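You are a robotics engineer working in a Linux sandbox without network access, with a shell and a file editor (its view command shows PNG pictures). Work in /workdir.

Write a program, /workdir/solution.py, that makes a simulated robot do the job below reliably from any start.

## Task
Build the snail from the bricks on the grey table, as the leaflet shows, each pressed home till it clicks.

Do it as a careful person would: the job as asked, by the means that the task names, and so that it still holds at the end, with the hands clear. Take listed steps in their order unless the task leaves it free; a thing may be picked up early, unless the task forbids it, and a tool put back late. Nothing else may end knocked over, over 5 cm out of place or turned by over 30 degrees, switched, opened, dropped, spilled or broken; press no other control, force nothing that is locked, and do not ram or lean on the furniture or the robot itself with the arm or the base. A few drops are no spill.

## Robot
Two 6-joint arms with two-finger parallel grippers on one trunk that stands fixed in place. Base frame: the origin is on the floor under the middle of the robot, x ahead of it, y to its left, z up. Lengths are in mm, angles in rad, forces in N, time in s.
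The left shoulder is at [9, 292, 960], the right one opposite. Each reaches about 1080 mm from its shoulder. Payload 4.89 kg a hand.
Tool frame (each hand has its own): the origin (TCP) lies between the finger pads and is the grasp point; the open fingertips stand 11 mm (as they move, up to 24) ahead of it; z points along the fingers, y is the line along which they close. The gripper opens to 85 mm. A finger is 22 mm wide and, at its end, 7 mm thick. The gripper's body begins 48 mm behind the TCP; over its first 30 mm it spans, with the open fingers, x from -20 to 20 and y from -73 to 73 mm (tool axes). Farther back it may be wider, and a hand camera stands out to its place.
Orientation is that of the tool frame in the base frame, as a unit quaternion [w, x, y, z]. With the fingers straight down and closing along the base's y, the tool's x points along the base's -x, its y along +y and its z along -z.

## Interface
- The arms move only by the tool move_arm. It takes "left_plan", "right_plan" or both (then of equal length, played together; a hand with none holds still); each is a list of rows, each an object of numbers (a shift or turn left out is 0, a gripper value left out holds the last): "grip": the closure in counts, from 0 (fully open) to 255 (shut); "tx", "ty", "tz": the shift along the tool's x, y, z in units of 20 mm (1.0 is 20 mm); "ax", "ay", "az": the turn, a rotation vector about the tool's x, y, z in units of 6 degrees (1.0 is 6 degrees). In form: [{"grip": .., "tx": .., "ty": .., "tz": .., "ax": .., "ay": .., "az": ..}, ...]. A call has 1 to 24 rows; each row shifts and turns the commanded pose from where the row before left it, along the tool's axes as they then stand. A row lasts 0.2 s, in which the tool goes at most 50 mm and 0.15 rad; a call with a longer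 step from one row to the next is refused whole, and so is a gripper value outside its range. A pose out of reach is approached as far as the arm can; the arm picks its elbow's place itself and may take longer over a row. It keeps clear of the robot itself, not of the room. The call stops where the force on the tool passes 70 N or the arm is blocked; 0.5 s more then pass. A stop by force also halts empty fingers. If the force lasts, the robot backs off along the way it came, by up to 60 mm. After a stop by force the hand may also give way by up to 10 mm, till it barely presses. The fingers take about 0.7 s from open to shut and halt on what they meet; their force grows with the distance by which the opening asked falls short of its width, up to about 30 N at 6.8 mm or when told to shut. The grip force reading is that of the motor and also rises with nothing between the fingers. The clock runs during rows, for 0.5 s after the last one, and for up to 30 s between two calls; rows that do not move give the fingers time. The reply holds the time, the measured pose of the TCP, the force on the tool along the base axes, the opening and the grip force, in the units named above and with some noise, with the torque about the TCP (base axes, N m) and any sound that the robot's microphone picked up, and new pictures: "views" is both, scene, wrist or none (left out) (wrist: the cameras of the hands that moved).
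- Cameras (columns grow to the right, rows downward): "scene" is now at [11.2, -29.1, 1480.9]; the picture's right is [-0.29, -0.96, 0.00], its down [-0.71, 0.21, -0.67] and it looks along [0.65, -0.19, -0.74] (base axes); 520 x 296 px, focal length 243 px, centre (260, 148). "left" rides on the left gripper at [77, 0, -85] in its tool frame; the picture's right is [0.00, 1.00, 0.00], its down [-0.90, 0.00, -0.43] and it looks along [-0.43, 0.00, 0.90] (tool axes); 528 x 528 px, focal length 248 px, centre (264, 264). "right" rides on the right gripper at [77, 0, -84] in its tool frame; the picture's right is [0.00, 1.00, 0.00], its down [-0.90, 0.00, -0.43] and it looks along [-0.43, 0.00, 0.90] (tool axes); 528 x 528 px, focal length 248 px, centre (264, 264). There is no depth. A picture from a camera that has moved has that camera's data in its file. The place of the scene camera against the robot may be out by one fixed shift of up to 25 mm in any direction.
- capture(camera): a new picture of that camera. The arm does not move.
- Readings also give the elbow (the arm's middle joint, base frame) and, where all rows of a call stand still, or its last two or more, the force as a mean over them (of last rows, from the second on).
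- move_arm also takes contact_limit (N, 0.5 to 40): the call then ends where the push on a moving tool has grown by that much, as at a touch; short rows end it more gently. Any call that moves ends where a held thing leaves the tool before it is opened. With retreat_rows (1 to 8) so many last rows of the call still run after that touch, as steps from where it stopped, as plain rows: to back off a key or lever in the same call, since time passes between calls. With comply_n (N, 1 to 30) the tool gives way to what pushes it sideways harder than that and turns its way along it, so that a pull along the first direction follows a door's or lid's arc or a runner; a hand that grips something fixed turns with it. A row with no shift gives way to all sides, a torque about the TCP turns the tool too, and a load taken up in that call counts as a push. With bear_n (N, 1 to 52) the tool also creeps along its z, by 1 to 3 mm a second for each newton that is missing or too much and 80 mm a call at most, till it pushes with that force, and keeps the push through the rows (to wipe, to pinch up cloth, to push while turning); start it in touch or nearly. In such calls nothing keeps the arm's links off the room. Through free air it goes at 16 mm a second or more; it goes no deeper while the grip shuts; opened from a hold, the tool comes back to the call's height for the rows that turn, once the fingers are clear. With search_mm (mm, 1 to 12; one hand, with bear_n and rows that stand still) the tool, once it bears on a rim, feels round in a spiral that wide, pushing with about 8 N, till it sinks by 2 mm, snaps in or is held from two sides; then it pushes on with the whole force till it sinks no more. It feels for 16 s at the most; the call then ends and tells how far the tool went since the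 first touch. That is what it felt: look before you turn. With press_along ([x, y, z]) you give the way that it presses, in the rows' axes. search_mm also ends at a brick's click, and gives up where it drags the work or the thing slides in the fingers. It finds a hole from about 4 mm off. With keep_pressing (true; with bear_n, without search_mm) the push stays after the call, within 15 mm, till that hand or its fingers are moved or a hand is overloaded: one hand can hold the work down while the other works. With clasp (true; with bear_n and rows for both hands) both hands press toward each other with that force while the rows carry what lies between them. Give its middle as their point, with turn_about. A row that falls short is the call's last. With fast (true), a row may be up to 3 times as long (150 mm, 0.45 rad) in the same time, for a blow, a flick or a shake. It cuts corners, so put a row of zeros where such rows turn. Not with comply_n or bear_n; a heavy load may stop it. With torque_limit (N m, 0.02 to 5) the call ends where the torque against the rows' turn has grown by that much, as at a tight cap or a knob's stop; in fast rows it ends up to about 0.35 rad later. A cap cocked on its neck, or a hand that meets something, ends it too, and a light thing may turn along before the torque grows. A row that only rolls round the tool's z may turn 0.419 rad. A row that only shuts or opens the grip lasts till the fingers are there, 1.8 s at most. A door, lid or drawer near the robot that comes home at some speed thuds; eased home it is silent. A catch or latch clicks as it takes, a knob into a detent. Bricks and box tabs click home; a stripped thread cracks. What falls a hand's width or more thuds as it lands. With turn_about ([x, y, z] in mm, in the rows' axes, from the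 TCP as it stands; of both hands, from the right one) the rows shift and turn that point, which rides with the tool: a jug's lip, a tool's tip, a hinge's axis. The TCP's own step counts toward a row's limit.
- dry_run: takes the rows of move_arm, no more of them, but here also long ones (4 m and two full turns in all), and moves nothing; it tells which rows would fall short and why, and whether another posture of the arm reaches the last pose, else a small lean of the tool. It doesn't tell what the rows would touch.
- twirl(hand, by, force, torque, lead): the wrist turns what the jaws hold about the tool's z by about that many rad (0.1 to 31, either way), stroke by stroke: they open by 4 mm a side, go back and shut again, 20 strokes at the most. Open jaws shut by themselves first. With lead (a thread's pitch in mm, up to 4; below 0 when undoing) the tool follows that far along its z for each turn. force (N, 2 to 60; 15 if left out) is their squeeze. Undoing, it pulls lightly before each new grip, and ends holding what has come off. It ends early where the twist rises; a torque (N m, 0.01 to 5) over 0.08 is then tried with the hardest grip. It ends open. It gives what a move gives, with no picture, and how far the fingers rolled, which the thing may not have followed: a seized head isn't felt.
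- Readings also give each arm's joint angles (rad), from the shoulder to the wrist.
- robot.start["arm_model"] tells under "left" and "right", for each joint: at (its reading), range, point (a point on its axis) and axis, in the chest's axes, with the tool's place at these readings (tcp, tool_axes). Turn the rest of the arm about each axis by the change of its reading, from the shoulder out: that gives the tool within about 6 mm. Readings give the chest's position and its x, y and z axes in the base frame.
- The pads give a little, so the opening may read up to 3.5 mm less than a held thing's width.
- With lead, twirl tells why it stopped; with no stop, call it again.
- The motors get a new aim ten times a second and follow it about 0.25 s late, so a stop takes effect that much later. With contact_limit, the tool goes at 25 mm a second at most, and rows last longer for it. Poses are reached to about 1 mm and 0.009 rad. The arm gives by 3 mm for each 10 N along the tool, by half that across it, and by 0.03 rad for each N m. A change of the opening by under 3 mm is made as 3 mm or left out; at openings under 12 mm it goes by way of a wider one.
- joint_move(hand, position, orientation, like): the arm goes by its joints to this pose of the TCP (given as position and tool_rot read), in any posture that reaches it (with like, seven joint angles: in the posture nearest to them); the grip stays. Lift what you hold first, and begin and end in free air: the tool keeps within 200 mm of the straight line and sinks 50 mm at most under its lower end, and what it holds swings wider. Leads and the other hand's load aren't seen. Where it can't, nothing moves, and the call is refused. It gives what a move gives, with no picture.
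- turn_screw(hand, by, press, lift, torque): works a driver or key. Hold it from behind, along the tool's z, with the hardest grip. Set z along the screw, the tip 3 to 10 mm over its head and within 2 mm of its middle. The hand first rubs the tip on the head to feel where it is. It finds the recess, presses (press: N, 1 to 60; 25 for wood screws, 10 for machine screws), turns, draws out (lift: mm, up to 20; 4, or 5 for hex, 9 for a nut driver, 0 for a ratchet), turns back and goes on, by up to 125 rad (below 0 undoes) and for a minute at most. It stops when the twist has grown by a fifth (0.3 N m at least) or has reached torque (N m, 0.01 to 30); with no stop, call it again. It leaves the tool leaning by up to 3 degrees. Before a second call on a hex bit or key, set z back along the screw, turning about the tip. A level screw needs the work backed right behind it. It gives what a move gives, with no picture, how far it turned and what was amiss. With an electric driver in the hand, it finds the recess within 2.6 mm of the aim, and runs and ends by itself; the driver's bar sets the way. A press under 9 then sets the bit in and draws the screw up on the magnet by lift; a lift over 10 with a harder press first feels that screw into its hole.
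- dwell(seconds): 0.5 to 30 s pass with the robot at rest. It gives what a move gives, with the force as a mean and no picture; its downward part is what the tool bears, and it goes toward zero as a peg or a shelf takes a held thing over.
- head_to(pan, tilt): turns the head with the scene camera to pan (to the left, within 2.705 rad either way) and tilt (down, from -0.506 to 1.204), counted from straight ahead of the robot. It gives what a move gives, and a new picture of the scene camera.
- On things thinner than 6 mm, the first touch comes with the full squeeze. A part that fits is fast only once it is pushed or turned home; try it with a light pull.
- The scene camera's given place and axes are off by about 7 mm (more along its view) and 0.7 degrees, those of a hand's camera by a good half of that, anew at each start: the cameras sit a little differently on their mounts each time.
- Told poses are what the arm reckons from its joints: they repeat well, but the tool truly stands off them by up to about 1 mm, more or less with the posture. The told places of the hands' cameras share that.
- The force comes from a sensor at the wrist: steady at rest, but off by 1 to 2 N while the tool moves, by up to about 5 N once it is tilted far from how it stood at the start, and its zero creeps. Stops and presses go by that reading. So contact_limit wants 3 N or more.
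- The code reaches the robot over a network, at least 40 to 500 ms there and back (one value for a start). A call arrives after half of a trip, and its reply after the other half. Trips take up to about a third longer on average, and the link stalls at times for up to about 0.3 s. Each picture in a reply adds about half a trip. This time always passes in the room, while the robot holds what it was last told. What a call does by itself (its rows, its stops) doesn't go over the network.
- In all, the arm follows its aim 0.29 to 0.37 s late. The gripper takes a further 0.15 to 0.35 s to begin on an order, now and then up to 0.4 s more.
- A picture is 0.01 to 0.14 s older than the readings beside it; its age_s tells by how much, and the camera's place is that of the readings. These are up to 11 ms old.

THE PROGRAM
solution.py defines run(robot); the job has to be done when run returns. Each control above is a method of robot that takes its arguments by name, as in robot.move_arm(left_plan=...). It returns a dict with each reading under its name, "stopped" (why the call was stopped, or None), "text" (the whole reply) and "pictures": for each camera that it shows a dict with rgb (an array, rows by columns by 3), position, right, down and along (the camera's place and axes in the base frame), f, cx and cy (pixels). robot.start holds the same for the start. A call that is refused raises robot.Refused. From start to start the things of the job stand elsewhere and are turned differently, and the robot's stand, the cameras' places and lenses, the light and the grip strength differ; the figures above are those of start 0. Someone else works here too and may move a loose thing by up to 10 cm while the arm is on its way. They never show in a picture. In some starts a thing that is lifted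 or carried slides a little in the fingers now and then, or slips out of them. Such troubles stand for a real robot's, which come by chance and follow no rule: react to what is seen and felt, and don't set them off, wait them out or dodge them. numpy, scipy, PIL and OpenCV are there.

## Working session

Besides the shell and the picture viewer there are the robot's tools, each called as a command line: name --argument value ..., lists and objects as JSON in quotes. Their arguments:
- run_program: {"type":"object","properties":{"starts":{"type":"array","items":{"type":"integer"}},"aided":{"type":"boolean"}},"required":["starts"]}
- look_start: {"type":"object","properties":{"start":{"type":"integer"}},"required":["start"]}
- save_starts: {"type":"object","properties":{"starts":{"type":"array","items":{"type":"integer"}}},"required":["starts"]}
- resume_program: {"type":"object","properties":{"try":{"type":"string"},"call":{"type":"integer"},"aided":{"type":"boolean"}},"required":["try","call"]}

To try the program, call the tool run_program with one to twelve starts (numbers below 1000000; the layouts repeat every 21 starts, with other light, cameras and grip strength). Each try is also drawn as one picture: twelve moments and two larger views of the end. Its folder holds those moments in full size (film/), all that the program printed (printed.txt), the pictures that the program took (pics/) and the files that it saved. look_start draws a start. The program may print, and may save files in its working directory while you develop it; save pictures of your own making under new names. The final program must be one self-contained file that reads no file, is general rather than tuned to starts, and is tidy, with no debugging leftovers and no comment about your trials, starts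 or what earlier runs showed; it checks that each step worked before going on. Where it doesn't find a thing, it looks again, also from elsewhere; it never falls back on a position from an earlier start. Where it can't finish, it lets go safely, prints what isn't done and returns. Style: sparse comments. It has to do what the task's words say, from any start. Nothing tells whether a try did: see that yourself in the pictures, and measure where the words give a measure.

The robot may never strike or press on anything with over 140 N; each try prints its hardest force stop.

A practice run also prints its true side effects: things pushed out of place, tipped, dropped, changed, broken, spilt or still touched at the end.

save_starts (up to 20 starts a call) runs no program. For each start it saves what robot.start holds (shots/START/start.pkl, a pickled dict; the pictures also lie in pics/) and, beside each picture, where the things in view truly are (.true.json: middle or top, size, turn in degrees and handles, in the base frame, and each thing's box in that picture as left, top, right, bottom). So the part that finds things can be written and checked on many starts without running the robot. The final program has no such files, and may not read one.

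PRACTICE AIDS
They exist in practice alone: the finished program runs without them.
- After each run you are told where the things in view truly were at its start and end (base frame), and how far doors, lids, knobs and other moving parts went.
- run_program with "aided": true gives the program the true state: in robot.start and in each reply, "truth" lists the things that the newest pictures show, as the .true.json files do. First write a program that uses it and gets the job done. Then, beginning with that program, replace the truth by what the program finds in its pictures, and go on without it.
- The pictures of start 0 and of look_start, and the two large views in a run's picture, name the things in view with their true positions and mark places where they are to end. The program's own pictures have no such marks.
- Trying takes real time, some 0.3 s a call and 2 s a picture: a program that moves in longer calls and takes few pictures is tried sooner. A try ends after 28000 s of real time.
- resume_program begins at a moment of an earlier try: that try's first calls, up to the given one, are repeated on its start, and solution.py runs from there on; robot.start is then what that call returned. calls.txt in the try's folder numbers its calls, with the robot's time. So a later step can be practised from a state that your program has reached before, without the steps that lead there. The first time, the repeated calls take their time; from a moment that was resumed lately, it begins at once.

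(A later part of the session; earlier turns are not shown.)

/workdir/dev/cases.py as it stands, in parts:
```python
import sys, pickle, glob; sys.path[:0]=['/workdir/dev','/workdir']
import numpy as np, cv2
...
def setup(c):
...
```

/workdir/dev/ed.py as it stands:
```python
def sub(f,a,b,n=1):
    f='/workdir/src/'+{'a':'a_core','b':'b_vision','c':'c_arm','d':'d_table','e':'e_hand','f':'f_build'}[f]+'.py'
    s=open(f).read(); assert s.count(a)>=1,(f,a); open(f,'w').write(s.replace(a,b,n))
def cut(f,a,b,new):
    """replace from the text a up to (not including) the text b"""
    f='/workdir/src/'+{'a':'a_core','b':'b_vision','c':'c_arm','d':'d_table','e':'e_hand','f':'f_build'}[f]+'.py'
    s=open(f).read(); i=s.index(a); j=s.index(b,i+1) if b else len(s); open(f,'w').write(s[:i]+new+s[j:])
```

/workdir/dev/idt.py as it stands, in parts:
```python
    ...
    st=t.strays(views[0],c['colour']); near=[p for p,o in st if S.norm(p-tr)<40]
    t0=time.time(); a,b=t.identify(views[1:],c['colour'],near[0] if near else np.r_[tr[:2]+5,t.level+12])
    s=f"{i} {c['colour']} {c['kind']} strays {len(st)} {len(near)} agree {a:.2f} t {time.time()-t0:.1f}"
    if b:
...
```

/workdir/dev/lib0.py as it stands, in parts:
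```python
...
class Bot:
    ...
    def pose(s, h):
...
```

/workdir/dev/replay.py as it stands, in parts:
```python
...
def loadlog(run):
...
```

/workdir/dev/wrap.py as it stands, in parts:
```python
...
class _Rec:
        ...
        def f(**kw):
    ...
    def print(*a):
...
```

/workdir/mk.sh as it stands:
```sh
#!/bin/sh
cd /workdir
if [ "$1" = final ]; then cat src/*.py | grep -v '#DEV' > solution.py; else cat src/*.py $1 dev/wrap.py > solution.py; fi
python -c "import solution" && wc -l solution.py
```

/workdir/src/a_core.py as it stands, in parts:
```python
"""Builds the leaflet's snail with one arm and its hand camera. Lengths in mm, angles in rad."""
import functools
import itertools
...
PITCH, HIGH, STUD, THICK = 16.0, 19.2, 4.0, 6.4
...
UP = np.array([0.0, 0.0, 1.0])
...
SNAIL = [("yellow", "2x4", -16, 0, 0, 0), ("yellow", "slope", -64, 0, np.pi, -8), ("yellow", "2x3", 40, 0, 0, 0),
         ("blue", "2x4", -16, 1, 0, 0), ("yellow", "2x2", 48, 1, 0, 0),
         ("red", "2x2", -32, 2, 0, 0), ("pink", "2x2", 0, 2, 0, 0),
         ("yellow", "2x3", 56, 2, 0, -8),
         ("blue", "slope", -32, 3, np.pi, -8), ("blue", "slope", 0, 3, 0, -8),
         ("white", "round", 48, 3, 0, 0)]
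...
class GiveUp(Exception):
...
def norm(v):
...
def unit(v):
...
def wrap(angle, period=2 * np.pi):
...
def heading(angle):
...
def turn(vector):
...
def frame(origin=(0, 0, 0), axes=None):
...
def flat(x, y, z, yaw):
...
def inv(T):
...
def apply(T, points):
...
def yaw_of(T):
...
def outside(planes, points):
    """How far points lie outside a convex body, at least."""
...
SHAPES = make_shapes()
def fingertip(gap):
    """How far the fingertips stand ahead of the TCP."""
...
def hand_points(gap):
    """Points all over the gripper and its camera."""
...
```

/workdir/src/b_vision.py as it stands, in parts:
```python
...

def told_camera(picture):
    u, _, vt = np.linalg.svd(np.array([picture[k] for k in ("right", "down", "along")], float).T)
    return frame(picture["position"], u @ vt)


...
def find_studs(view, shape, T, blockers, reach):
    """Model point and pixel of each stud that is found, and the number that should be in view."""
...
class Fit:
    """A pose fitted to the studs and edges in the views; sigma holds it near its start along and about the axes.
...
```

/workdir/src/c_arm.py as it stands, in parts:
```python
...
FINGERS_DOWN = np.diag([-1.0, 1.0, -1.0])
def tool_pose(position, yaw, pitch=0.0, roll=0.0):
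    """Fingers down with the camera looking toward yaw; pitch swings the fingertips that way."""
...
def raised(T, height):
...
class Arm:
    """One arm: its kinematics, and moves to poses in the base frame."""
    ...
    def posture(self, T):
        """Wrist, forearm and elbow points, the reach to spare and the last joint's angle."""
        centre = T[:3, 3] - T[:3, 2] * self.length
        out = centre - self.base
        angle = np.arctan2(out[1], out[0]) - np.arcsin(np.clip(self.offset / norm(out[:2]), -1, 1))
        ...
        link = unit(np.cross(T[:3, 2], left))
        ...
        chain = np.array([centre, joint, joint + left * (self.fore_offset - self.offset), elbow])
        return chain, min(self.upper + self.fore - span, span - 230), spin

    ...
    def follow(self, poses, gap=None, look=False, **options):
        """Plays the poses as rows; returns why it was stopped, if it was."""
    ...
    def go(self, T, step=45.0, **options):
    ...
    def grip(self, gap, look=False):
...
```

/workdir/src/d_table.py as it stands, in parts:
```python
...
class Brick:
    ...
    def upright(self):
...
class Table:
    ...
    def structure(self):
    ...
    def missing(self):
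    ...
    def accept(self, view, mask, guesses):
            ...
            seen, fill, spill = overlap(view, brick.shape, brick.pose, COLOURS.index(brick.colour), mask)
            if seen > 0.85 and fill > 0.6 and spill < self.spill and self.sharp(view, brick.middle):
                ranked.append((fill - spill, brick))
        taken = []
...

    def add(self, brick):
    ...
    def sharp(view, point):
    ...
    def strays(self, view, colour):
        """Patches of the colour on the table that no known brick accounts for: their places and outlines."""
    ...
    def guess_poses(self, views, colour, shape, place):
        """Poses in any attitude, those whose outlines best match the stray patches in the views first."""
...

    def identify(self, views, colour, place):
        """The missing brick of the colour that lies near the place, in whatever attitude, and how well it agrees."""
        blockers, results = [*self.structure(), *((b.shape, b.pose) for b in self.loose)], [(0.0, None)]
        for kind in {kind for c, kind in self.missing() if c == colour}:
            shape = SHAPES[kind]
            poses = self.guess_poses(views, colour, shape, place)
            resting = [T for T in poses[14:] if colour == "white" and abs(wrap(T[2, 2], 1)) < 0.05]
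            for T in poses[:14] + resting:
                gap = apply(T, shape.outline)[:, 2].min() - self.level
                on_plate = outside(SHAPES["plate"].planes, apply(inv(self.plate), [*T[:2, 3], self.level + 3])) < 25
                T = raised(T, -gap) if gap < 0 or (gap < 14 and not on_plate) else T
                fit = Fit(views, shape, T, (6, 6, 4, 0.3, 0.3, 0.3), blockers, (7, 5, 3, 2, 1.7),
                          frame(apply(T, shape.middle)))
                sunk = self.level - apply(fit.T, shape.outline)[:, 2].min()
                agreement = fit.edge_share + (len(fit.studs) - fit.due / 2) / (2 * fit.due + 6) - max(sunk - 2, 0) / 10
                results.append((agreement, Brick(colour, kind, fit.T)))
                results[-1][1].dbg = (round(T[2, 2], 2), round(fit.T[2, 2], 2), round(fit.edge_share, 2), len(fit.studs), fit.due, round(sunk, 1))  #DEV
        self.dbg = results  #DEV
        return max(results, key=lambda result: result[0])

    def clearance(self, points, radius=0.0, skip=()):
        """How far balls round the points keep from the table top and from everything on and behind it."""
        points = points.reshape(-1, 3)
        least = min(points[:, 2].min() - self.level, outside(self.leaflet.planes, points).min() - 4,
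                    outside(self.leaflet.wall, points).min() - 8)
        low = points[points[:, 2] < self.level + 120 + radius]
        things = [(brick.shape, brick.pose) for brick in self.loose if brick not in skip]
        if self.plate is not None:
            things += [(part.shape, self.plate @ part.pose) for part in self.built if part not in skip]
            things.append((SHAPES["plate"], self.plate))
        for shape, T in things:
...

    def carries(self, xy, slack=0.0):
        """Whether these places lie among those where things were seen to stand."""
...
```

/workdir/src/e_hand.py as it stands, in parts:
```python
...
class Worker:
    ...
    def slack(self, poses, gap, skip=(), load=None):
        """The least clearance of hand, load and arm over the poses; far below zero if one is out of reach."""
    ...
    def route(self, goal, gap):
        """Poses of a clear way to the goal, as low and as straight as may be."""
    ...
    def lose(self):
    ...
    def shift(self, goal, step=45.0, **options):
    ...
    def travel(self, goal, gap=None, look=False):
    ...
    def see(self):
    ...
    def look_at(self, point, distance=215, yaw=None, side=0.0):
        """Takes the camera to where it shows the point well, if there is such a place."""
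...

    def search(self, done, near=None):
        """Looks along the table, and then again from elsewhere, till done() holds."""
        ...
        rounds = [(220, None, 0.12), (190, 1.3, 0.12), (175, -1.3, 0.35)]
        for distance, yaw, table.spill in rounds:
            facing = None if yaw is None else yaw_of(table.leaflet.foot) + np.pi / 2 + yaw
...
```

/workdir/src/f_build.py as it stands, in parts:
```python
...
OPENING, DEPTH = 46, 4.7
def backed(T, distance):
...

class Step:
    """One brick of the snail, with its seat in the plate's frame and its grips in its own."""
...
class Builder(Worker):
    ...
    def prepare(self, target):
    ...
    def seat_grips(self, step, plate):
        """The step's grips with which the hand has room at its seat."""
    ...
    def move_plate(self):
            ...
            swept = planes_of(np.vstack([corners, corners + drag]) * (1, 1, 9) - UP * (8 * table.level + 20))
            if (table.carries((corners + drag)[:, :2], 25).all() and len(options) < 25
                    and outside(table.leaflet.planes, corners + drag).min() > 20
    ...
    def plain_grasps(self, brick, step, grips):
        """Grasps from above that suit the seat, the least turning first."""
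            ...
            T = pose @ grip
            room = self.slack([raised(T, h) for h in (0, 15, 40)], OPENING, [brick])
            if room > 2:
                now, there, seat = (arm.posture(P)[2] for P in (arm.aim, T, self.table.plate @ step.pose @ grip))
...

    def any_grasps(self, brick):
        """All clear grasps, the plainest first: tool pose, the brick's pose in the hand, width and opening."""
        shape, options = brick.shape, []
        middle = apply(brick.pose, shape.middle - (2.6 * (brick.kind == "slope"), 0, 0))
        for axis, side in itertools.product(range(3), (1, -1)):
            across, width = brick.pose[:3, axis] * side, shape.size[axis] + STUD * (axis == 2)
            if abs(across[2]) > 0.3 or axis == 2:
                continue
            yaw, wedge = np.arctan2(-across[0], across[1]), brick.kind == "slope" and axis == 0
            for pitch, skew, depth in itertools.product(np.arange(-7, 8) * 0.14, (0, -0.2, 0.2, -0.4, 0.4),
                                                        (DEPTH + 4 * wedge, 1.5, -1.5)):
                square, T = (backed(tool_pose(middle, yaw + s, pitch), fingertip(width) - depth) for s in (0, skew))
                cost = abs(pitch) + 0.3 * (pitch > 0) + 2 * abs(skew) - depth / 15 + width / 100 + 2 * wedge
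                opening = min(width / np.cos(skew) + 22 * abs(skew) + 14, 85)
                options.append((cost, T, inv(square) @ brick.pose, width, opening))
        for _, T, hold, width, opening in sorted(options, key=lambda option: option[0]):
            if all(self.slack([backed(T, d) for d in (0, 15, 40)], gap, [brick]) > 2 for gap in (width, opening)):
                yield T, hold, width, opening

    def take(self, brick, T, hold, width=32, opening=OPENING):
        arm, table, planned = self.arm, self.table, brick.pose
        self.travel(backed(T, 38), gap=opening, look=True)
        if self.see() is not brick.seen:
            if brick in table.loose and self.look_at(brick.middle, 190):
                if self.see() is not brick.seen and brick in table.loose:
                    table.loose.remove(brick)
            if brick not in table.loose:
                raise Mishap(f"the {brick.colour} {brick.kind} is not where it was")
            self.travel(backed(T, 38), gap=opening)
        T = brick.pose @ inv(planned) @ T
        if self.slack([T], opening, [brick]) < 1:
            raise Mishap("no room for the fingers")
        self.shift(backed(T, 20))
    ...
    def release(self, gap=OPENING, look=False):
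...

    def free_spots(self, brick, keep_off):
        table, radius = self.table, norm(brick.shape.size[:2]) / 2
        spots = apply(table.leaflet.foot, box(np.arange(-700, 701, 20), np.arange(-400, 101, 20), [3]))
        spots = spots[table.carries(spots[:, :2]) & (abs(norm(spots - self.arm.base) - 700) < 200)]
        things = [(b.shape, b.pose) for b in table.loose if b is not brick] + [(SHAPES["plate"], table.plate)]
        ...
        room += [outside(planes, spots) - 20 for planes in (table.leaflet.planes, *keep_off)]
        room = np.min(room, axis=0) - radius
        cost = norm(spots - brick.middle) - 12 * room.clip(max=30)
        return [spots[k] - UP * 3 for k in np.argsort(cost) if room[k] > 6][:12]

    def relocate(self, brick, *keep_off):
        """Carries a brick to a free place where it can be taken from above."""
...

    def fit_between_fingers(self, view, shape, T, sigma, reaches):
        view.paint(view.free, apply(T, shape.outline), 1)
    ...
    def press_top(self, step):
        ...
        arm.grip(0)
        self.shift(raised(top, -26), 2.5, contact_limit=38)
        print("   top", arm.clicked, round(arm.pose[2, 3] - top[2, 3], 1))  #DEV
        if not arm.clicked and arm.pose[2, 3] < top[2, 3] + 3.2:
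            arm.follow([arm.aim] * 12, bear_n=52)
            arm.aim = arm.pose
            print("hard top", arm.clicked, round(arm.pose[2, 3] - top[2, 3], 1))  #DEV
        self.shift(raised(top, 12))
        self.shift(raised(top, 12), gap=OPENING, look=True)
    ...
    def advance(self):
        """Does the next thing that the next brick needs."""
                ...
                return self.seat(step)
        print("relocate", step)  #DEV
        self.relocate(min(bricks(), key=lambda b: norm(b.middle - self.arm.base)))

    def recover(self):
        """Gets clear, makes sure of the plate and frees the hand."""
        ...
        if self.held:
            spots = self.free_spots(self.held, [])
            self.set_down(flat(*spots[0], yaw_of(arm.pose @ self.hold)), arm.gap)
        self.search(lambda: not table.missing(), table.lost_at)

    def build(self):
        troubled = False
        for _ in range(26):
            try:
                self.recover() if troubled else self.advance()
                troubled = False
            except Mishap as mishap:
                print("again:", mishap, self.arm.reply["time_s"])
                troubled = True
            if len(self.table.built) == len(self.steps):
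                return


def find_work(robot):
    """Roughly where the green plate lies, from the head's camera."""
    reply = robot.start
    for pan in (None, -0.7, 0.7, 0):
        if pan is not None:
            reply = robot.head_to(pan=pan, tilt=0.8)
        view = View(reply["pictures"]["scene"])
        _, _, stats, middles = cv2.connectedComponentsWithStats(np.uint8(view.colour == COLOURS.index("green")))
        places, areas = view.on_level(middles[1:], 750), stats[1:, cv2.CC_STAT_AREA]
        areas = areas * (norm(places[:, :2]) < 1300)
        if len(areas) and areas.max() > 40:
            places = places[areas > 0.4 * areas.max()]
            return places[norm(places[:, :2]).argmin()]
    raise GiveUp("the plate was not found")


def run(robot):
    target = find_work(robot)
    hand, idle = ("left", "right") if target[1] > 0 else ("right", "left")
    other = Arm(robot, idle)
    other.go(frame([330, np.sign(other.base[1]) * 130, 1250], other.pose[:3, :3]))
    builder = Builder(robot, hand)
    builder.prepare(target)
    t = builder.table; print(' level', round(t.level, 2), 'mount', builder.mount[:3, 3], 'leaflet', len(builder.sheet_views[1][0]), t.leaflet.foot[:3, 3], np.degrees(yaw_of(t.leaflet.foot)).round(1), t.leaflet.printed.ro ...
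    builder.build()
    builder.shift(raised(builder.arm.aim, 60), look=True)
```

View /workdir/pics/m1.png

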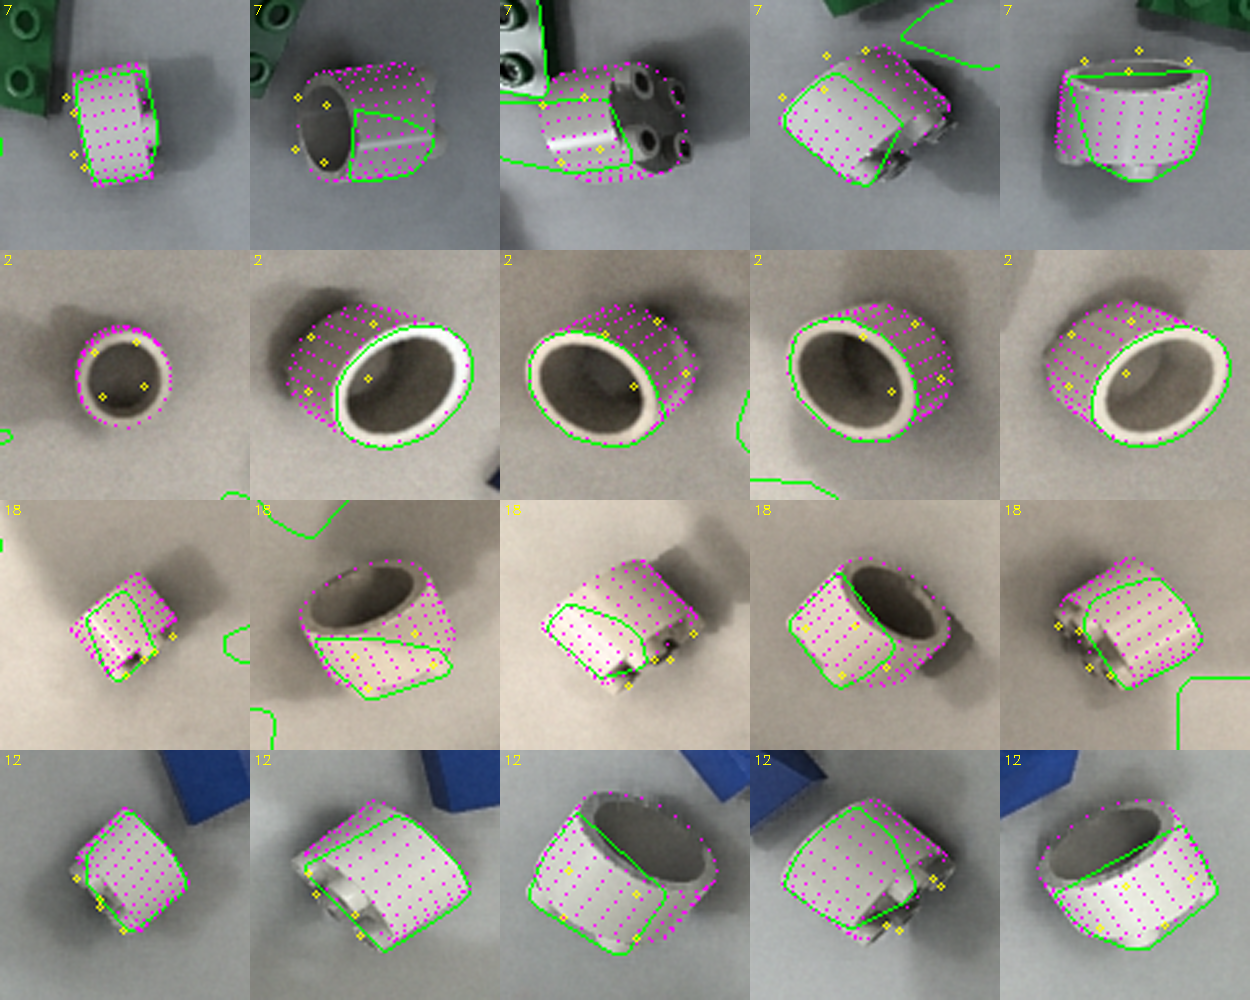

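```bash
cd /workdir && cat > /tmp/p6.py <<'EOF'
import sys; sys.path[:0]=['/workdir/dev']
from ed import *
cut('d','    def identify(','    def clearance(','''    def identify(self, views, colour, place):
        """The missing brick of the colour that lies near the place in whatever attitude, if there is one."""
        blockers, best, brick = [*self.structure(), *((b.shape, b.pose) for b in self.loose)], 0.75, None
        for kind in {kind for c, kind in self.missing() if c == colour}:
            shape = SHAPES[kind]
            poses = self.guess_poses(views, colour, shape, place)
            resting = [T for T in poses[14:] if colour == "white" and abs(wrap(T[2, 2], 1)) < 0.05]
            for T in poses[:14] + resting:
                gap = apply(T, shape.outline)[:, 2].min() - self.level
                on_plate = outside(SHAPES["plate"].planes, apply(inv(self.plate), [*T[:2, 3], self.level + 3])) < 25
                T = raised(T, -gap) if gap < 0 or (gap < 14 and not on_plate) else T
                fit = Fit(views, shape, T, (6, 6, 4, 0.3, 0.3, 0.3), blockers, (7, 5, 3, 2, 1.7),
                          frame(apply(T, shape.middle)))
                sunk = self.level - apply(fit.T, shape.outline)[:, 2].min()
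                agreement = fit.edge_share + (len(fit.studs) - fit.due / 2) / (2 * fit.due + 6) - max(sunk - 2, 0) / 10
                if agreement > best:
                    best, brick = agreement, Brick(colour, kind, fit.T)

        def studs_seen(T):
            found = [find_studs(view, brick.shape, T, blockers, 2) for view in views]
            return sum(len(studs) - due / 3 for studs, _, due in found)

        if brick and brick.kind != "slope":
            ends = np.eye(4), frame(UP * HIGH, turn((np.pi, 0, 0)))
            spins = np.arange(6 if brick.kind == "round" else 1) * np.pi / 12
            brick.pose = max((brick.pose @ end @ flat(0, 0, 0, a) for end in ends for a in spins), key=studs_seen)
        print("   identify", colour, round(best, 2), brick and (brick.kind, brick.middle, brick.pose[2, 2].round(2)))  #DEV
        return brick

''')
sub('d','''            if seen > 0.85 and fill > 0.6 and spill < self.spill and self.sharp(view, brick.middle):
''','''            apart = self.plate is None or outside(SHAPES["plate"].planes,
                                                  apply(inv(self.plate) @ brick.pose, brick.shape.edge)).min() > -2.5
            if seen > 0.85 and fill > 0.6 and spill < self.spill and self.sharp(view, brick.middle) and apart:
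''')
cut('e','    def search(self',None,'''    def examine(self, colour, place):
        """Looks at a stray patch from above and, unless that settles it, from four sides."""
        arm, table = self.arm, self.table
        if not self.look_at(place, 200):
            return
        views = [self.see()]
        near = [p for p, _ in table.strays(views[0], colour) if norm(p - place) < 70]
        if not near or colour not in dict(table.missing()):
            return
        place, yaw = min(near, key=lambda p: norm(p - place)), yaw_of(arm.aim @ frame(axes=FINGERS_DOWN))
        quarter = np.copysign(np.pi / 2, arm.posture(arm.aim)[2])
        for change, side in ((0, 0.75), (0, -0.75), (quarter, -0.75), (quarter, 0.75)):
            if self.look_at(place + UP * 8, 220, yaw + change, side):
                views.append(self.view())
        brick = table.identify(views, colour, place)
        if brick:
            table.add(brick)

    def search(self, done, near=None):
        """Looks along the table, and then again from elsewhere, till done() holds."""
        table = self.table
        rounds = [(220, None, 0.12), (190, 1.3, 0.12), (175, -1.3, 0.35)]
        for distance, yaw, table.spill in rounds:
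            facing = None if yaw is None else yaw_of(table.leaflet.foot) + np.pi / 2 + yaw
            leads, tried = [], []
            for spot in itertools.chain([] if near is None else [near], self.spots()):
                if done():
                    return True
                if self.look_at(np.r_[spot[:2], table.level], distance, facing):
                    view = self.see()
                    leads += [(c, p) for c in dict(table.missing()) for p, _ in table.strays(view, c)]
                if spot is near:
                    self.follow_up([lead for lead in leads if norm(lead[1][:2] - near[:2]) < 130], tried, done)
            self.follow_up(leads, tried, done)
        return done()

    def follow_up(self, leads, tried, done):
        for colour, place in leads:
            fresh = all(c != colour or norm(p - place) > 45 for c, p in tried)
            if fresh and colour in dict(self.table.missing()) and not done():
                tried.append((colour, place))
                self.examine(colour, place)
''')
sub('c','''        return chain, min(self.upper + self.fore - span, span - 230), spin''',
'''        bent = abs(T[:3, 2] @ left) < 0.8 and T[2, 2] < -0.5
        return chain, min(self.upper + self.fore - span, span - 230) * bent, spin''')
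sub('c','''the reach to spare and the last joint's angle."""''','''the reach to spare (none near the wrist's limit), the last joint's angle."""''')
sub('f','''        self.shift(raised(top, -26), 2.5, contact_limit=38)''','''        self.shift(raised(top, -26), 2.5, contact_limit=34)''')
sub('f','''top[2, 3] + 3.2:
            arm.follow([arm.aim] * 12, bear_n=52)
            arm.aim = arm.pose
            print("hard top", arm.clicked, round(arm.pose[2, 3] - top[2, 3], 1))  #DEV
''','''top[2, 3] + 3.5:
            arm.follow([arm.aim] * 12, bear_n=52)
            print("hard top", arm.clicked, round(arm.pose[2, 3] - top[2, 3], 1))  #DEV
            self.shift(raised(arm.aim, 36), 12)
            arm.aim = arm.pose
''')
cut('f','    def any_grasps(','    def take(','''    def any_grasps(self, brick):
        """Clear grasps from any side, those first that let the brick be put down most nearly upright.

        Each is a tool pose, the brick's pose in the hand, the width, the opening, and the pitch to put it down."""
        shape, options = brick.shape, []
        middle = apply(brick.pose, shape.middle - (2.6 * (brick.kind == "slope"), 0, 0))
        tilt = np.arccos(np.clip(brick.pose[2, 2], -1, 1))
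        for angle in np.arange(0, 6.2, np.pi / (12 if brick.kind == "round" else 2)):
            across, lengthwise = brick.pose[:3, :3] @ heading(angle), abs(np.cos(angle)) > 0.5
            width, wedge = shape.size[0 if lengthwise else 1], lengthwise and brick.kind == "slope"
            if abs(across[2]) > (0.14 if brick.kind == "round" else 0.6):
                continue
            ahead = unit(np.cross(across, UP))
            level = frame(middle, np.c_[-ahead, across, np.cross(across, ahead)])
            for pitch, depth in itertools.product(np.arange(-7, 8) * 0.14, (DEPTH + 4 * wedge, 1.5, -1.5)):
                square = backed(level @ frame(axes=turn((0, -pitch, 0))), fingertip(width) - depth)
                hold = inv(square) @ brick.pose
                ideal = np.arctan2(hold[0, 2], -hold[2, 2])
                for down in {np.clip(ideal, -limit, limit) for limit in (0.55, 0.7, 0.85, 0.98)}:
                    left = abs(ideal - down)
                    if left < 0.7 or (tilt > 2 and tilt - left > 1.3):
                        cost = pitch ** 2 + down ** 2 + 2.5 * left + 0.2 * abs(pitch) + 0.2 * max(pitch, 0)
                        cost += width / 100 + 2 * wedge - depth / 15
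                        options += [(cost + 2 * abs(skew), skew, square, hold, width, down)
                                    for skew in (0, -0.2, 0.2, -0.4, 0.4)]
        for _, skew, square, hold, width, down in sorted(options, key=lambda option: option[0]):
            T = flat(*middle, skew) @ frame(-middle) @ square
            opening = min(width / np.cos(skew) + 22 * abs(skew) + 14, 85)
            if all(self.slack([backed(T, d) for d in (0, 15, 40)], gap, [brick]) > 2 for gap in (width, opening)):
                yield T, hold, width, opening, down

''')
cut('f','    def relocate(','    def fit_between_fingers','''    def landings(self, brick, hold, pitch, opening, spots, yaw):
        """Tool poses that put the brick down on the spots, the least turning first."""
        attitude = tool_pose(0, 0, pitch)
        feet = apply(attitude @ hold, brick.shape.outline)[:, 2].min()
        height = -min(feet, min(apply(attitude, hand_points(gap))[:, 2].min() for gap in (32, round(opening))) - 3)
        if height + feet > 7:
            return
        attitude[:3, 3] = UP * height - apply(attitude @ hold, brick.shape.middle) * (1, 1, 0)
        for spot, change in itertools.product(spots, sorted(np.arange(-5, 7) * np.pi / 6, key=abs)):
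            T = flat(*spot, yaw + change) @ attitude
            if self.slack([T, raised(T, 30), backed(T, 40)], opening, [brick]) > 2:
                yield T

    def relocate(self, brick, *keep_off):
        """Carries a brick to a free place, from where it can be taken for its seat or turned up further."""
        table = self.table
        step = next(s for s in self.steps[len(table.built):] if (s.colour, s.kind) == (brick.colour, brick.kind))
        grips, spots = self.seat_grips(step, table.plate) or step.grips, self.free_spots(brick, keep_off)
        for T, hold, width, opening, pitch in itertools.islice(self.any_grasps(brick), 60):
            for down in self.landings(brick, hold, pitch, opening, spots, yaw_of(T) + np.pi):
                there, old = down @ hold, brick.pose
                brick.pose = flat(*there[:2, 3], table.level, yaw_of(there))
                suits = old[2, 2] < 0.8 or self.plain_grasps(brick, step, grips)
                brick.pose = old
                if suits:
                    print("relocate", step, old[2, 2].round(2), "pitch", T[2, 0].round(2), round(pitch, 2), "left", there[2, 2].round(2), width)  #DEV
                    self.take(brick, T, hold, width, opening)
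                    return self.set_down(down, opening)
        raise GiveUp(f"the {brick.colour} {brick.kind} cannot be taken")

    def set_down(self, T, opening):
        arm, table = self.arm, self.table
        self.travel(raised(T, 30))
        self.shift(raised(T, 14))
        self.shift(raised(T, -5), 2, contact_limit=3)
        table.lost_at = apply(arm.pose @ self.hold, self.held.shape.middle)
        table.ground.append(table.lost_at[:2])
        self.release(opening)
        self.shift(raised(backed(arm.aim, 35), 20))
        self.search(lambda: not table.missing(), table.lost_at, 1)

    def put_aside(self):
        arm, brick = self.arm, self.held
        pitch = np.clip(np.arctan2(self.hold[0, 2], -self.hold[2, 2]), -0.85, 0.85)
        opening = min(arm.gap + 14, 85)
        for T in self.landings(brick, self.hold, pitch, opening, self.free_spots(brick), yaw_of(arm.aim) + np.pi):
            if self.route(raised(T, 30), arm.gap):
                return self.set_down(T, opening)
        raise GiveUp("there is no place to put the brick down")

''')
sub('f','def free_spots(self, brick, keep_off):','def free_spots(self, brick, keep_off=()):')
sub('f','''        return [spots[k] - UP * 3 for k in np.argsort(cost) if room[k] > 6][:12]''','''        chosen = []
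        for k in np.argsort(cost):
            if room[k] > 6 and len(chosen) < 10 and all(norm(spots[k] - other) > 35 for other in chosen):
                chosen.append(spots[k] - UP * 3)
        return chosen''')
sub('f','''            spots = self.free_spots(self.held, [])
            self.set_down(flat(*spots[0], yaw_of(arm.pose @ self.hold)), arm.gap)
        self.search(lambda: not table.missing(), table.lost_at)''','''            self.put_aside()
        else:
            self.search(lambda: not table.missing(), table.lost_at, 1)''')
sub('f','''        print("relocate", step)  #DEV
''','')
sub('e','def search(self, done, near=None):','def search(self, done, near=None, times=3):')
sub('e','in rounds:','in rounds[:times]:')
sub('f','''            room = self.slack([raised(T, h) for h in (0, 15, 40)], OPENING, [brick])
            if room > 2:''','''            room = self.slack([backed(T, d) for d in (0, 15, 40)], OPENING, [brick])
            if room > 2 and brick.pose[2, 2] > 0.9:''')
sub('f','range(26)','range(70)')
sub('b','''def told_camera''','''def told_camera''')
EOF
python /tmp/p6.py; ./mk.sh; cd dev; sed -i 's/a,b=t.identify(/b=t.identify(/; s/ agree {a:.2f}//; /tilt=np.degrees/s/; rivals=.*//; s/ rival {max.*"$/"/; s/views\[1:\]/views[(i==3):]/' idt.py; sed -i '/^if len(sel)==1/,$d' idt.py; python idt.py | grep -v identify
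```

```text
1576 solution.py
0 blue slope strays 1 1 t 1.3 err [ 0.07  0.38 -0.21] tilt 1/0
1 yellow 2x3 strays 2 1 t 1.4 err [0.46 0.65 0.07] tilt 0/0
2 white round strays 3 0 t 6.3 err [-1.19  1.4  -1.11] tilt 179/180
3 blue slope strays 0 0 t 1.0 err [-0.53  0.95 -0.82] tilt 86/90
4 blue slope strays 2 1 t 1.2 err [-0.11  1.06 -0.58] tilt 0/0
5 yellow 2x3 strays 1 1 t 1.2 err [-0.49  0.67 -0.67] tilt 89/90
6 pink 2x2 strays 1 1 t 1.5 err [-0.86  0.51  3.39] tilt 0/180
7 white round strays 3 1 t 6.4 err [-0.7   1.37 -1.53] tilt 89/90
8 blue slope strays 1 1 t 1.4 err [-0.41  1.74 -0.31] tilt 139/140
9 blue slope strays 2 1 t 1.3 err [-0.97  1.83 -0.33] tilt 138/140
10 yellow 2x3 strays 2 1 t 1.5 err [-0.19  2.09 -0.92] tilt 0/0
11 pink 2x2 strays 1 1 t 1.0 err [-0.87  1.85 -0.95] tilt 89/90
12 white round strays 2 1 t 6.2 err [-0.15 -0.07 -0.27] tilt 89/90
13 blue slope strays 1 1 t 1.3 err [-0.25 -0.22 -0.39] tilt 91/90
14 blue slope strays 1 1 t 1.3 err [-0.19 -0.37 -0.32] tilt 1/0
15 yellow 2x3 strays 1 1 t 1.6 err [-0.33 -0.53 -0.48] tilt 0/0
16 pink 2x2 strays 1 0 t 1.4 err [-0.37 -0.32 -0.52] tilt 0/0
17 red 2x2 strays 1 1 t 1.1 err [-0.03  0.37 -0.67] tilt 89/90
18 white round strays 6 1 t 6.0 err [ 1.23  0.21 -0.42] tilt 88/90
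19 blue slope strays 1 1 t 1.3 err [ 1.25 -0.07 -0.66] tilt 0/0
20 blue slope strays 1 1 t 1.3 err [ 0.65 -0.48  0.77] tilt 16/16
21 pink 2x2 strays 1 1 t 1.3 err [ 0.29 -0.24 -0.51] tilt 172/180
```

```bash
cd /workdir && cat > /tmp/p7.py <<'EOF'
import sys; sys.path[:0]=['/workdir/dev']
from ed import *
sub('d','''            return sum(len(studs) - due / 3 for studs, _, due in found)''','''            print("      studs", T[2, 2].round(1), sum(len(f[0]) for f in found), sum(f[2] for f in found))  #DEV
            return sum(len(studs) - due / 2 for studs, _, due in found)''')
EOF
python /tmp/p7.py; ./mk.sh; cd dev; python idt.py 2 5 6 7 11 12 15 16 17 18 21 | grep -v identify | tr '\n' ' ' | sed 's/  */ /g; s/studs/|/g; s/\(tilt [0-9/]*\)/\1\n/g'
```

```text
1577 solution.py
 | -1.0 0 0 | -1.0 0 0 | -1.0 0 0 | -1.0 0 0 | -1.0 0 0 | -1.0 0 0 | 1.0 5 20 | 1.0 5 20 | 1.0 4 20 | 1.0 2 20 | 1.0 3 20 | 1.0 2 20 2 white round strays 3 0 t 6.5 err [-1.19 1.4 -1.11] tilt 179/180
 | 0.0 12 12 | -0.0 0 6 5 yellow 2x3 strays 1 1 t 1.3 err [-0.49 0.67 -0.67] tilt 89/90
 | -1.0 0 0 | 1.0 9 20 6 pink 2x2 strays 1 1 t 1.5 err [-0.86 0.51 -0.61] tilt 180/180
 | 0.0 4 4 | 0.0 1 4 | 0.0 2 4 | 0.0 0 4 | 0.0 3 4 | 0.0 0 4 | -0.0 1 8 | -0.0 1 8 | -0.0 0 8 | -0.0 0 8 | -0.0 1 8 | -0.0 1 8 7 white round strays 3 1 t 7.0 err [-0.7 1.37 -1.53] tilt 89/90
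 | 0.0 7 8 | -0.0 1 4 11 pink 2x2 strays 1 1 t 1.1 err [-0.87 1.85 -0.95] tilt 89/90
 | 0.0 0 0 | 0.0 0 0 | 0.0 0 0 | 0.0 0 0 | 0.0 0 0 | 0.0 0 0 | -0.0 1 8 | -0.0 0 8 | -0.0 1 8 | -0.0 0 8 | -0.0 1 8 | -0.0 0 8 12 white round strays 2 1 t 7.0 err [-0.15 -0.07 -0.27] tilt 89/90
 | 1.0 30 30 | -1.0 0 0 15 yellow 2x3 strays 1 1 t 1.7 err [-0.33 -0.53 -0.48] tilt 0/0
 | 1.0 20 20 | -1.0 0 0 16 pink 2x2 strays 1 0 t 1.7 err [-0.37 -0.32 -0.52] tilt 0/0
 | 0.0 8 8 | -0.0 0 4 17 red 2x2 strays 1 1 t 1.3 err [-0.03 0.37 -0.67] tilt 89/90
 | 0.0 0 0 | 0.0 0 0 | 0.0 0 0 | 0.0 0 0 | 0.0 0 0 | 0.0 0 0 | -0.0 0 8 | -0.0 0 8 | -0.0 2 8 | -0.0 0 8 | -0.0 0 8 | -0.0 0 8 18 white round strays 6 1 t 7.0 err [ 1.23 0.21 -0.42] tilt 88/90
 | -1.0 0 0 | 1.0 3 20 21 pink 2x2 strays 1 1 t 1.5 err [ 0.29 -0.24 -0.51] tilt 172/180
 
```

```bash
cd /workdir && cat > /tmp/p8.py <<'EOF'
import sys; sys.path[:0]=['/workdir/dev']
from ed import *
sub('d','''            print("      studs", T[2, 2].round(1), sum(len(f[0]) for f in found), sum(f[2] for f in found))  #DEV
            return sum(len(studs) - due / 2 for''','''            return sum(len(studs) - 0.6 * due for''')
cut('f','                ideal = np.arctan2(hold','        for _, skew, square','''                upright = upright_pitch(hold)
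                halfway = [(upright - np.copysign(np.pi / 2, upright), 0.25, 4)] if brick.pose[2, 2] < -0.4 else []
                for ideal, most, extra in [(upright, 0.7, 0), *halfway]:
                    for down in {np.clip(ideal, -limit, limit) for limit in (0.55, 0.7, 0.85, 0.98)}:
                        cost = pitch ** 2 + 0.2 * abs(pitch) + 0.2 * max(pitch, 0) + down ** 2 + 2.5 * abs(ideal - down)
                        cost += extra + width / 100 + 2 * wedge - depth / 15
                        options += [(cost + 2 * abs(skew), skew, square, hold, width, down)
                                    for skew in (0, -0.2, 0.2, -0.4, 0.4) if abs(ideal - down) < most]
''')
sub('f','''        tilt = np.arccos(np.clip(brick.pose[2, 2], -1, 1))
''','')
sub('f','np.clip(np.arctan2(self.hold[0, 2], -self.hold[2, 2]), -0.85, 0.85)','np.clip(upright_pitch(self.hold), -0.85, 0.85)')
sub('f','''class Step:''','''def upright_pitch(hold):
    """The pitch of the tool at which the brick in it stands upright."""
    return np.arctan2(hold[0, 2], -hold[2, 2])


class Step:''')
sub('f','''        spots = spots[table.carries(spots[:, :2]) & (abs''','''        spots = spots[(table.inland(spots) > 0) & (abs''')
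sub('f','''        room = np.min(room, axis=0) - radius''','''        room = np.min([*room, table.inland(spots) + 22], axis=0) - radius''')
sub('f','table.carries((corners + drag)[:, :2], 25).all()','table.inland(corners + drag).min() > -25')
cut('d','    def carries(',None,'''    def inland(self, points):
        """How far places lie within the part of the table where things were seen to stand."""
        return -outside(ConvexHull(np.array(self.ground)).equations, points[:, :2])
''')
sub('f','''        table.ground.append(table.lost_at[:2])
''','')
cut('f','    def build(self):','def find_work','''    def build(self):
        troubled = False
        for _ in range(70):
            try:
                self.recover() if troubled else self.advance()
                troubled = False
            except (Mishap, self.arm.robot.Refused) as mishap:
                print("again:", mishap)
                troubled = True
            if len(self.table.built) == len(self.steps):
                return
        raise GiveUp("too many mishaps")

    def withdraw(self):
        """Puts down what the hand still holds, and lifts it clear."""
        arm = self.arm
        with contextlib.suppress(Exception):
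            if self.held:
                self.put_aside()
        if self.held:
            arm.go(raised(arm.aim, self.table.level + 20 - arm.aim[2, 3]), 3, contact_limit=4)
            self.release(arm.gap + 14)
        if self.table.level is not None:
            arm.go(raised(arm.aim, np.clip(self.table.level + 200 - arm.aim[2, 3], 0, 120)))


''')
cut('f','def run(robot):',None,'''def run(robot):
    builder = None
    try:
        target = find_work(robot)
        hand, idle = ("left", "right") if target[1] > 0 else ("right", "left")
        other = Arm(robot, idle)
        other.go(frame([330, np.sign(other.base[1]) * 130, 1250], other.pose[:3, :3]))
        builder = Builder(robot, hand)
        builder.prepare(target)
        t = builder.table; print(' level', round(t.level, 2), 'mount', builder.mount[:3, 3], 'leaflet', len(builder.sheet_views[1][0]), t.leaflet.foot[:3, 3], np.degrees(yaw_of(t.leaflet.foot)).round(1), t.leaflet.printed.round(), np.degrees(np.arcsin(t.leaflet.face[2, 2])).round(1), t.missing(), builder.arm.reply['time_s'])  #DEV
        builder.build()
    except Exception as reason:
        print("stopped:", reason)
        import traceback; isinstance(reason, GiveUp) or print(' ' + traceback.format_exc())  #DEV
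    if builder:
        builder.withdraw()
    left = [f"{colour} {kind}" for colour, kind, *_ in SNAIL[len(builder.table.built) if builder else 0:]]
    print("not built in: " + ", ".join(left) if left else "the snail is built")
''')
sub('a','import functools','import contextlib\nimport functools')
EOF
python /tmp/p8.py; cat > dev/e8.py <<'EOF'

_seat = Builder.seat
def _dropping(B, step):
    t, arm = B.table, B.arm
    if not hasattr(B, 'rng'): B.rng, B.dropped = np.random.default_rng(int(abs(t.plate[0, 3]) * 100)), set()
    rng, n = B.rng, len(t.built)
    if n in B.dropped or n < 2: return _seat(B, step)
    B.dropped.add(n)
    if n < 10 and rng.random() < 0.45: return _seat(B, step)
    mode = rng.choice(['tilt', 'roll', 'plate', 'edge', 'struct', 'struct'])
    spots = B.free_spots(B.held)
    for k in range(300):
        yaw = rng.uniform(-3, 3); p = spots[rng.integers(len(spots))]; h = 60 + 19 * max(s.layer for s in t.built)
        if mode == 'tilt': T = tool_pose(p + UP * 55, yaw, rng.choice([-1, 1]) * 1.03)
        if mode == 'roll': T = tool_pose(p + UP * 70, yaw, 0, rng.choice([-1, 1]) * 1.0)
        if mode == 'plate': T = tool_pose(apply(t.plate, [rng.uniform(-60, 60), rng.choice([-36, 36]), h + 30]), yaw)
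        if mode == 'edge': T = tool_pose(apply(t.plate, [rng.uniform(-60, 60), rng.choice([-50, 50]), h + 30]), yaw)
        if mode == 'struct': T = tool_pose(apply(t.plate, [rng.uniform(-60, 60), rng.uniform(-22, 22), h + 40]), yaw)
        if B.slack([T], 75) > 10 and B.route(T, 75): break
    else: return _seat(B, step)
    B.travel(T); arm.grip(75); print('DROP', mode, step)
    B.lose()
Builder.seat = _dropping
EOF
./mk.sh dev/e8.py; cat > /tmp/t.py <<'EOF'
import sys; sys.path[:0]=['/workdir/dev']
from cases import *
from replay import loadlog
import time
S.print=print
for i,c in enumerate(cases):
    if i in (1,10): continue
    d,log=loadlog('13:'+c['run'].split('start')[1])
    class R: start=log[0][2]
    B=S.Builder(R,'right'); B.table,views=setup(c); t=B.table; B.arm.aim=B.arm.pose=views[-1].tool
    tr=np.array(c['truth']['centre']); t.loose=[b for b in t.loose if S.norm(b.middle-tr)>20]
    t.missing=lambda:[(c['colour'],c['kind'])]
    S.print=lambda *a:None
    b=t.identify(views[(i==3):],c['colour'],np.r_[tr[:2]+5,t.level+12]); t.add(b); S.print=print
    B.take=lambda *a:None; B.set_down=lambda *a:None; t0=time.time()
    print(i,end=' ')
    try: B.relocate(b)
    except S.GiveUp as e: print(e)
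    if time.time()-t0>3: print('   t',round(time.time()-t0,1))
EOF
python /tmp/t.py
```

```text
1623 solution.py
0 relocate blue slope 1.0 pitch -0.28 -0.27 left 0.86 31.2
2 relocate white round -1.0 pitch 0.64 -0.85 left -0.99 31.599999999999998
3 the blue slope cannot be taken
4 relocate blue slope 1.0 pitch 0.0 -0.0 left 1.0 31.2
5 relocate yellow 2x3 0.01 pitch 0.64 -0.86 left -0.15 31.2
6 relocate pink 2x2 -1.0 pitch 0.64 -0.87 left -0.99 31.2
7 relocate white round 0.01 pitch 0.53 -0.98 left -0.4 31.599999999999998
8 relocate blue slope -0.75 pitch 0.14 -0.71 left -0.99 31.2
9 relocate blue slope -0.75 pitch 0.14 -0.71 left -0.99 31.2
11 relocate pink 2x2 0.01 pitch 0.64 -0.86 left -0.15 31.2
12 relocate white round 0.01 pitch 0.64 -0.86 left -0.15 31.599999999999998
13 relocate blue slope -0.01 pitch 0.53 -0.98 left -0.42 31.2
14 relocate blue slope 1.0 pitch 0.0 0.01 left 1.0 31.2
15 relocate yellow 2x3 1.0 pitch 0.0 -0.0 left 1.0 31.2
16 relocate pink 2x2 1.0 pitch 0.0 -0.0 left 1.0 31.2
17 relocate red 2x2 0.01 pitch 0.64 -0.86 left -0.15 31.2
18 relocate white round 0.03 pitch 0.64 -0.84 left -0.11 31.599999999999998
19 relocate blue slope 1.0 pitch 0.0 0.0 left 1.0 31.2
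20 relocate blue slope 0.96 pitch 0.28 -0.0 left 1.0 31.2
21 relocate pink 2x2 -0.99 pitch 0.41 -0.98 left -0.91 31.2
```

```bash
cd /workdir && python - <<'EOF'
import sys; sys.path[:0]=['/workdir/dev']
from ed import *
sub('f','np.arctan2(hold[0, 2], -hold[2, 2])','np.arctan2(-hold[0, 2], -hold[2, 2])')
sub('f','"pitch", T[2, 0].round(2), round(pitch, 2), "left", there[2, 2].round(2), width)','"pitch", np.arcsin(-T[2, 0]).round(2), round(pitch, 2), "left", there[2, 2].round(2), round(width))')
EOF
./mk.sh dev/e8.py; python /tmp/t.py
```

```text
1623 solution.py
0 relocate blue slope 1.0 pitch 0.28 0.27 left 1.0 31
2 relocate white round -1.0 pitch -0.7 0.85 left -0.0 32
3 the blue slope cannot be taken
4 relocate blue slope 1.0 pitch -0.0 0.0 left 1.0 31
5 relocate yellow 2x3 0.01 pitch -0.7 0.86 left 1.0 31
6 relocate pink 2x2 -1.0 pitch -0.7 0.87 left -0.0 31
7 relocate white round 0.01 pitch -0.56 0.85 left 0.99 32
8 relocate blue slope -0.75 pitch -0.14 0.71 left 0.0 31
9 relocate blue slope -0.75 pitch -0.14 0.71 left -0.0 31
11 relocate pink 2x2 0.01 pitch -0.7 0.86 left 1.0 31
12 relocate white round 0.01 pitch -0.7 0.86 left 1.0 32
13 relocate blue slope -0.01 pitch -0.56 0.85 left 0.99 31
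14 relocate blue slope 1.0 pitch -0.0 -0.01 left 1.0 31
15 relocate yellow 2x3 1.0 pitch -0.0 0.0 left 1.0 31
16 relocate pink 2x2 1.0 pitch -0.0 0.0 left 1.0 31
17 relocate red 2x2 0.01 pitch -0.7 0.86 left 1.0 31
18 relocate white round 0.03 pitch -0.7 0.84 left 1.0 32
19 relocate blue slope 1.0 pitch -0.0 -0.0 left 1.0 31
20 relocate blue slope 0.96 pitch -0.28 0.0 left 1.0 31
21 relocate pink 2x2 -0.99 pitch -0.7 0.73 left -0.0 31
```

```bash
cd /workdir && python - <<'EOF'
import sys; sys.path[:0]=['/workdir/dev']
from ed import *
cut('f','    def any_grasps(','    def take(','''    def any_grasps(self, brick, most=None):
        """Clear grasps from any side, those first that let the brick be put down most nearly upright.

        Each is a tool pose, the brick's pose in the hand, the width, the opening, and the pitch to put it down."""
        shape, options = brick.shape, []
        middle = apply(brick.pose, shape.middle - (2.6 * (brick.kind == "slope"), 0, 0))
        for angle in np.arange(0, 6.2, np.pi / (12 if brick.kind == "round" else 2)):
            across, lengthwise = brick.pose[:3, :3] @ heading(angle), abs(np.cos(angle)) > 0.5
            width, wedge = shape.size[0 if lengthwise else 1], lengthwise and brick.kind == "slope"
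            if abs(across[2]) > (0.14 if brick.kind == "round" else 0.6):
                continue
            ahead = unit(np.cross(across, UP))
            level = frame(middle, np.c_[-ahead, across, np.cross(across, ahead)])
            for pitch, depth in itertools.product(np.arange(-7, 8) * 0.14, (DEPTH + 4 * wedge, 1.5, -1.5)):
                square = backed(level @ frame(axes=turn((0, -pitch, 0))), fingertip(width) - depth)
                hold = inv(square) @ brick.pose
                effort = pitch ** 2 + 0.2 * abs(pitch) + 0.2 * max(pitch, 0) + width / 100 + 2 * wedge - depth / 15
                options += [(effort + cost + 2 * abs(skew), skew, square, hold, width, down)
                            for cost, down in landing_pitches(hold, pitch) for skew in (0, -0.2, 0.2, -0.4, 0.4)]
        for _, skew, square, hold, width, down in sorted(options, key=lambda option: option[0])[:most]:
            T = flat(*middle, skew) @ frame(-middle) @ square
            opening = min(width / np.cos(skew) + 22 * abs(skew) + 14, 85)
            if all(self.slack([backed(T, d) for d in (0, 15, 40)], gap, [brick]) > 2 for gap in (width, opening)):
                yield T, hold, width, opening, down

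''')
cut('f','def upright_pitch(','class Step:','''def upright_pitch(hold):
    """The pitch of the tool at which the brick in it stands upright."""
    return np.arctan2(-hold[0, 2], -hold[2, 2])


def landing_pitches(hold, pitch):
    """Costs and pitches that leave a brick, taken at this pitch, upright, a quarter turn nearer to it, or as it lay."""
    upright = upright_pitch(hold)
    tilt, aims = abs(wrap(upright - pitch)), [(upright, 0.7, 0)]
    if tilt > 2:
        aims.append((upright - np.copysign(np.pi / 2, upright), 0.25, 4))
    if tilt > 0.7:
        aims.append((pitch, 0.01, 10))
    return [(extra + down ** 2 + 2.5 * abs(aim - down), down) for aim, within, extra in aims
            for down in {np.clip(aim, -limit, limit) for limit in (0.55, 0.7, 0.85, 0.98)} if abs(aim - down) < within]


''')
cut('f','                there, old = down @ hold','                brick.pose = old','''                there, old = down @ hold, brick.pose
                if there[2, 2] > 0.7:
                    brick.pose = flat(*there[:2, 3], table.level, yaw_of(there))
                    suits = self.plain_grasps(brick, step, grips)
                else:
                    brick.pose = there
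                    suits = next(self.any_grasps(brick, 60), None)
''')
sub('f','itertools.islice(self.any_grasps(brick), 60)','self.any_grasps(brick)')
sub('f','''        for T, hold, width, opening, pitch in self.any_grasps(brick):
            for down in self.landings(''','''        hopeless = set()
        for T, hold, width, opening, pitch in self.any_grasps(brick):
            if (hold.tobytes(), pitch) in hopeless:
                continue
            hopeless.add((hold.tobytes(), pitch))
            for down in self.landings(''')
EOF
./mk.sh dev/e8.py; python /tmp/t.py | grep -v " 1.0 pitch"; sed -e 's/t.add(b); S.print/b.pose[:2,3]=(640,-150); t.loose=[]; b.pose[:3,:3]=S.turn((0,0,ang))@b.pose[:3,:3]; t.add(b); S.print/; s/for i,c in enumerate(cases):/for i,c,ang in [(3,cases[3],a) for a in range(6)]:/' /tmp/t.py > /tmp/t2.py; python /tmp/t2.py
```

```text
1638 solution.py
2 relocate white round -1.0 pitch -0.7 0.85 left -0.0 32
3 relocate blue slope 0.06 pitch -0.7 -0.7 left 0.06 31
5 relocate yellow 2x3 0.01 pitch -0.7 0.86 left 1.0 31
6 relocate pink 2x2 -1.0 pitch -0.7 0.87 left -0.0 31
7 relocate white round 0.01 pitch -0.56 0.85 left 0.99 32
8 relocate blue slope -0.75 pitch -0.14 0.71 left 0.0 31
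9 relocate blue slope -0.75 pitch -0.14 0.71 left -0.0 31
11 relocate pink 2x2 0.01 pitch -0.7 0.86 left 1.0 31
12 relocate white round 0.01 pitch -0.7 0.86 left 1.0 32
13 relocate blue slope -0.01 pitch -0.56 0.85 left 0.99 31
17 relocate red 2x2 0.01 pitch -0.7 0.86 left 1.0 31
18 relocate white round 0.03 pitch -0.7 0.84 left 1.0 32
20 relocate blue slope 0.96 pitch -0.28 0.0 left 1.0 31
21 relocate pink 2x2 -0.99 pitch -0.7 0.73 left -0.0 31
3 relocate blue slope 0.06 pitch 0.28 -0.98 left 0.97 31
3 relocate blue slope 0.06 pitch -0.7 0.81 left 1.0 31
3 relocate blue slope 0.06 pitch -0.7 0.81 left 1.0 31
3 relocate blue slope 0.06 pitch -0.7 0.81 left 1.0 31
3 relocate blue slope 0.06 pitch -0.7 0.81 left 1.0 31
3 relocate blue slope 0.06 pitch -0.7 0.81 left 1.0 31
```

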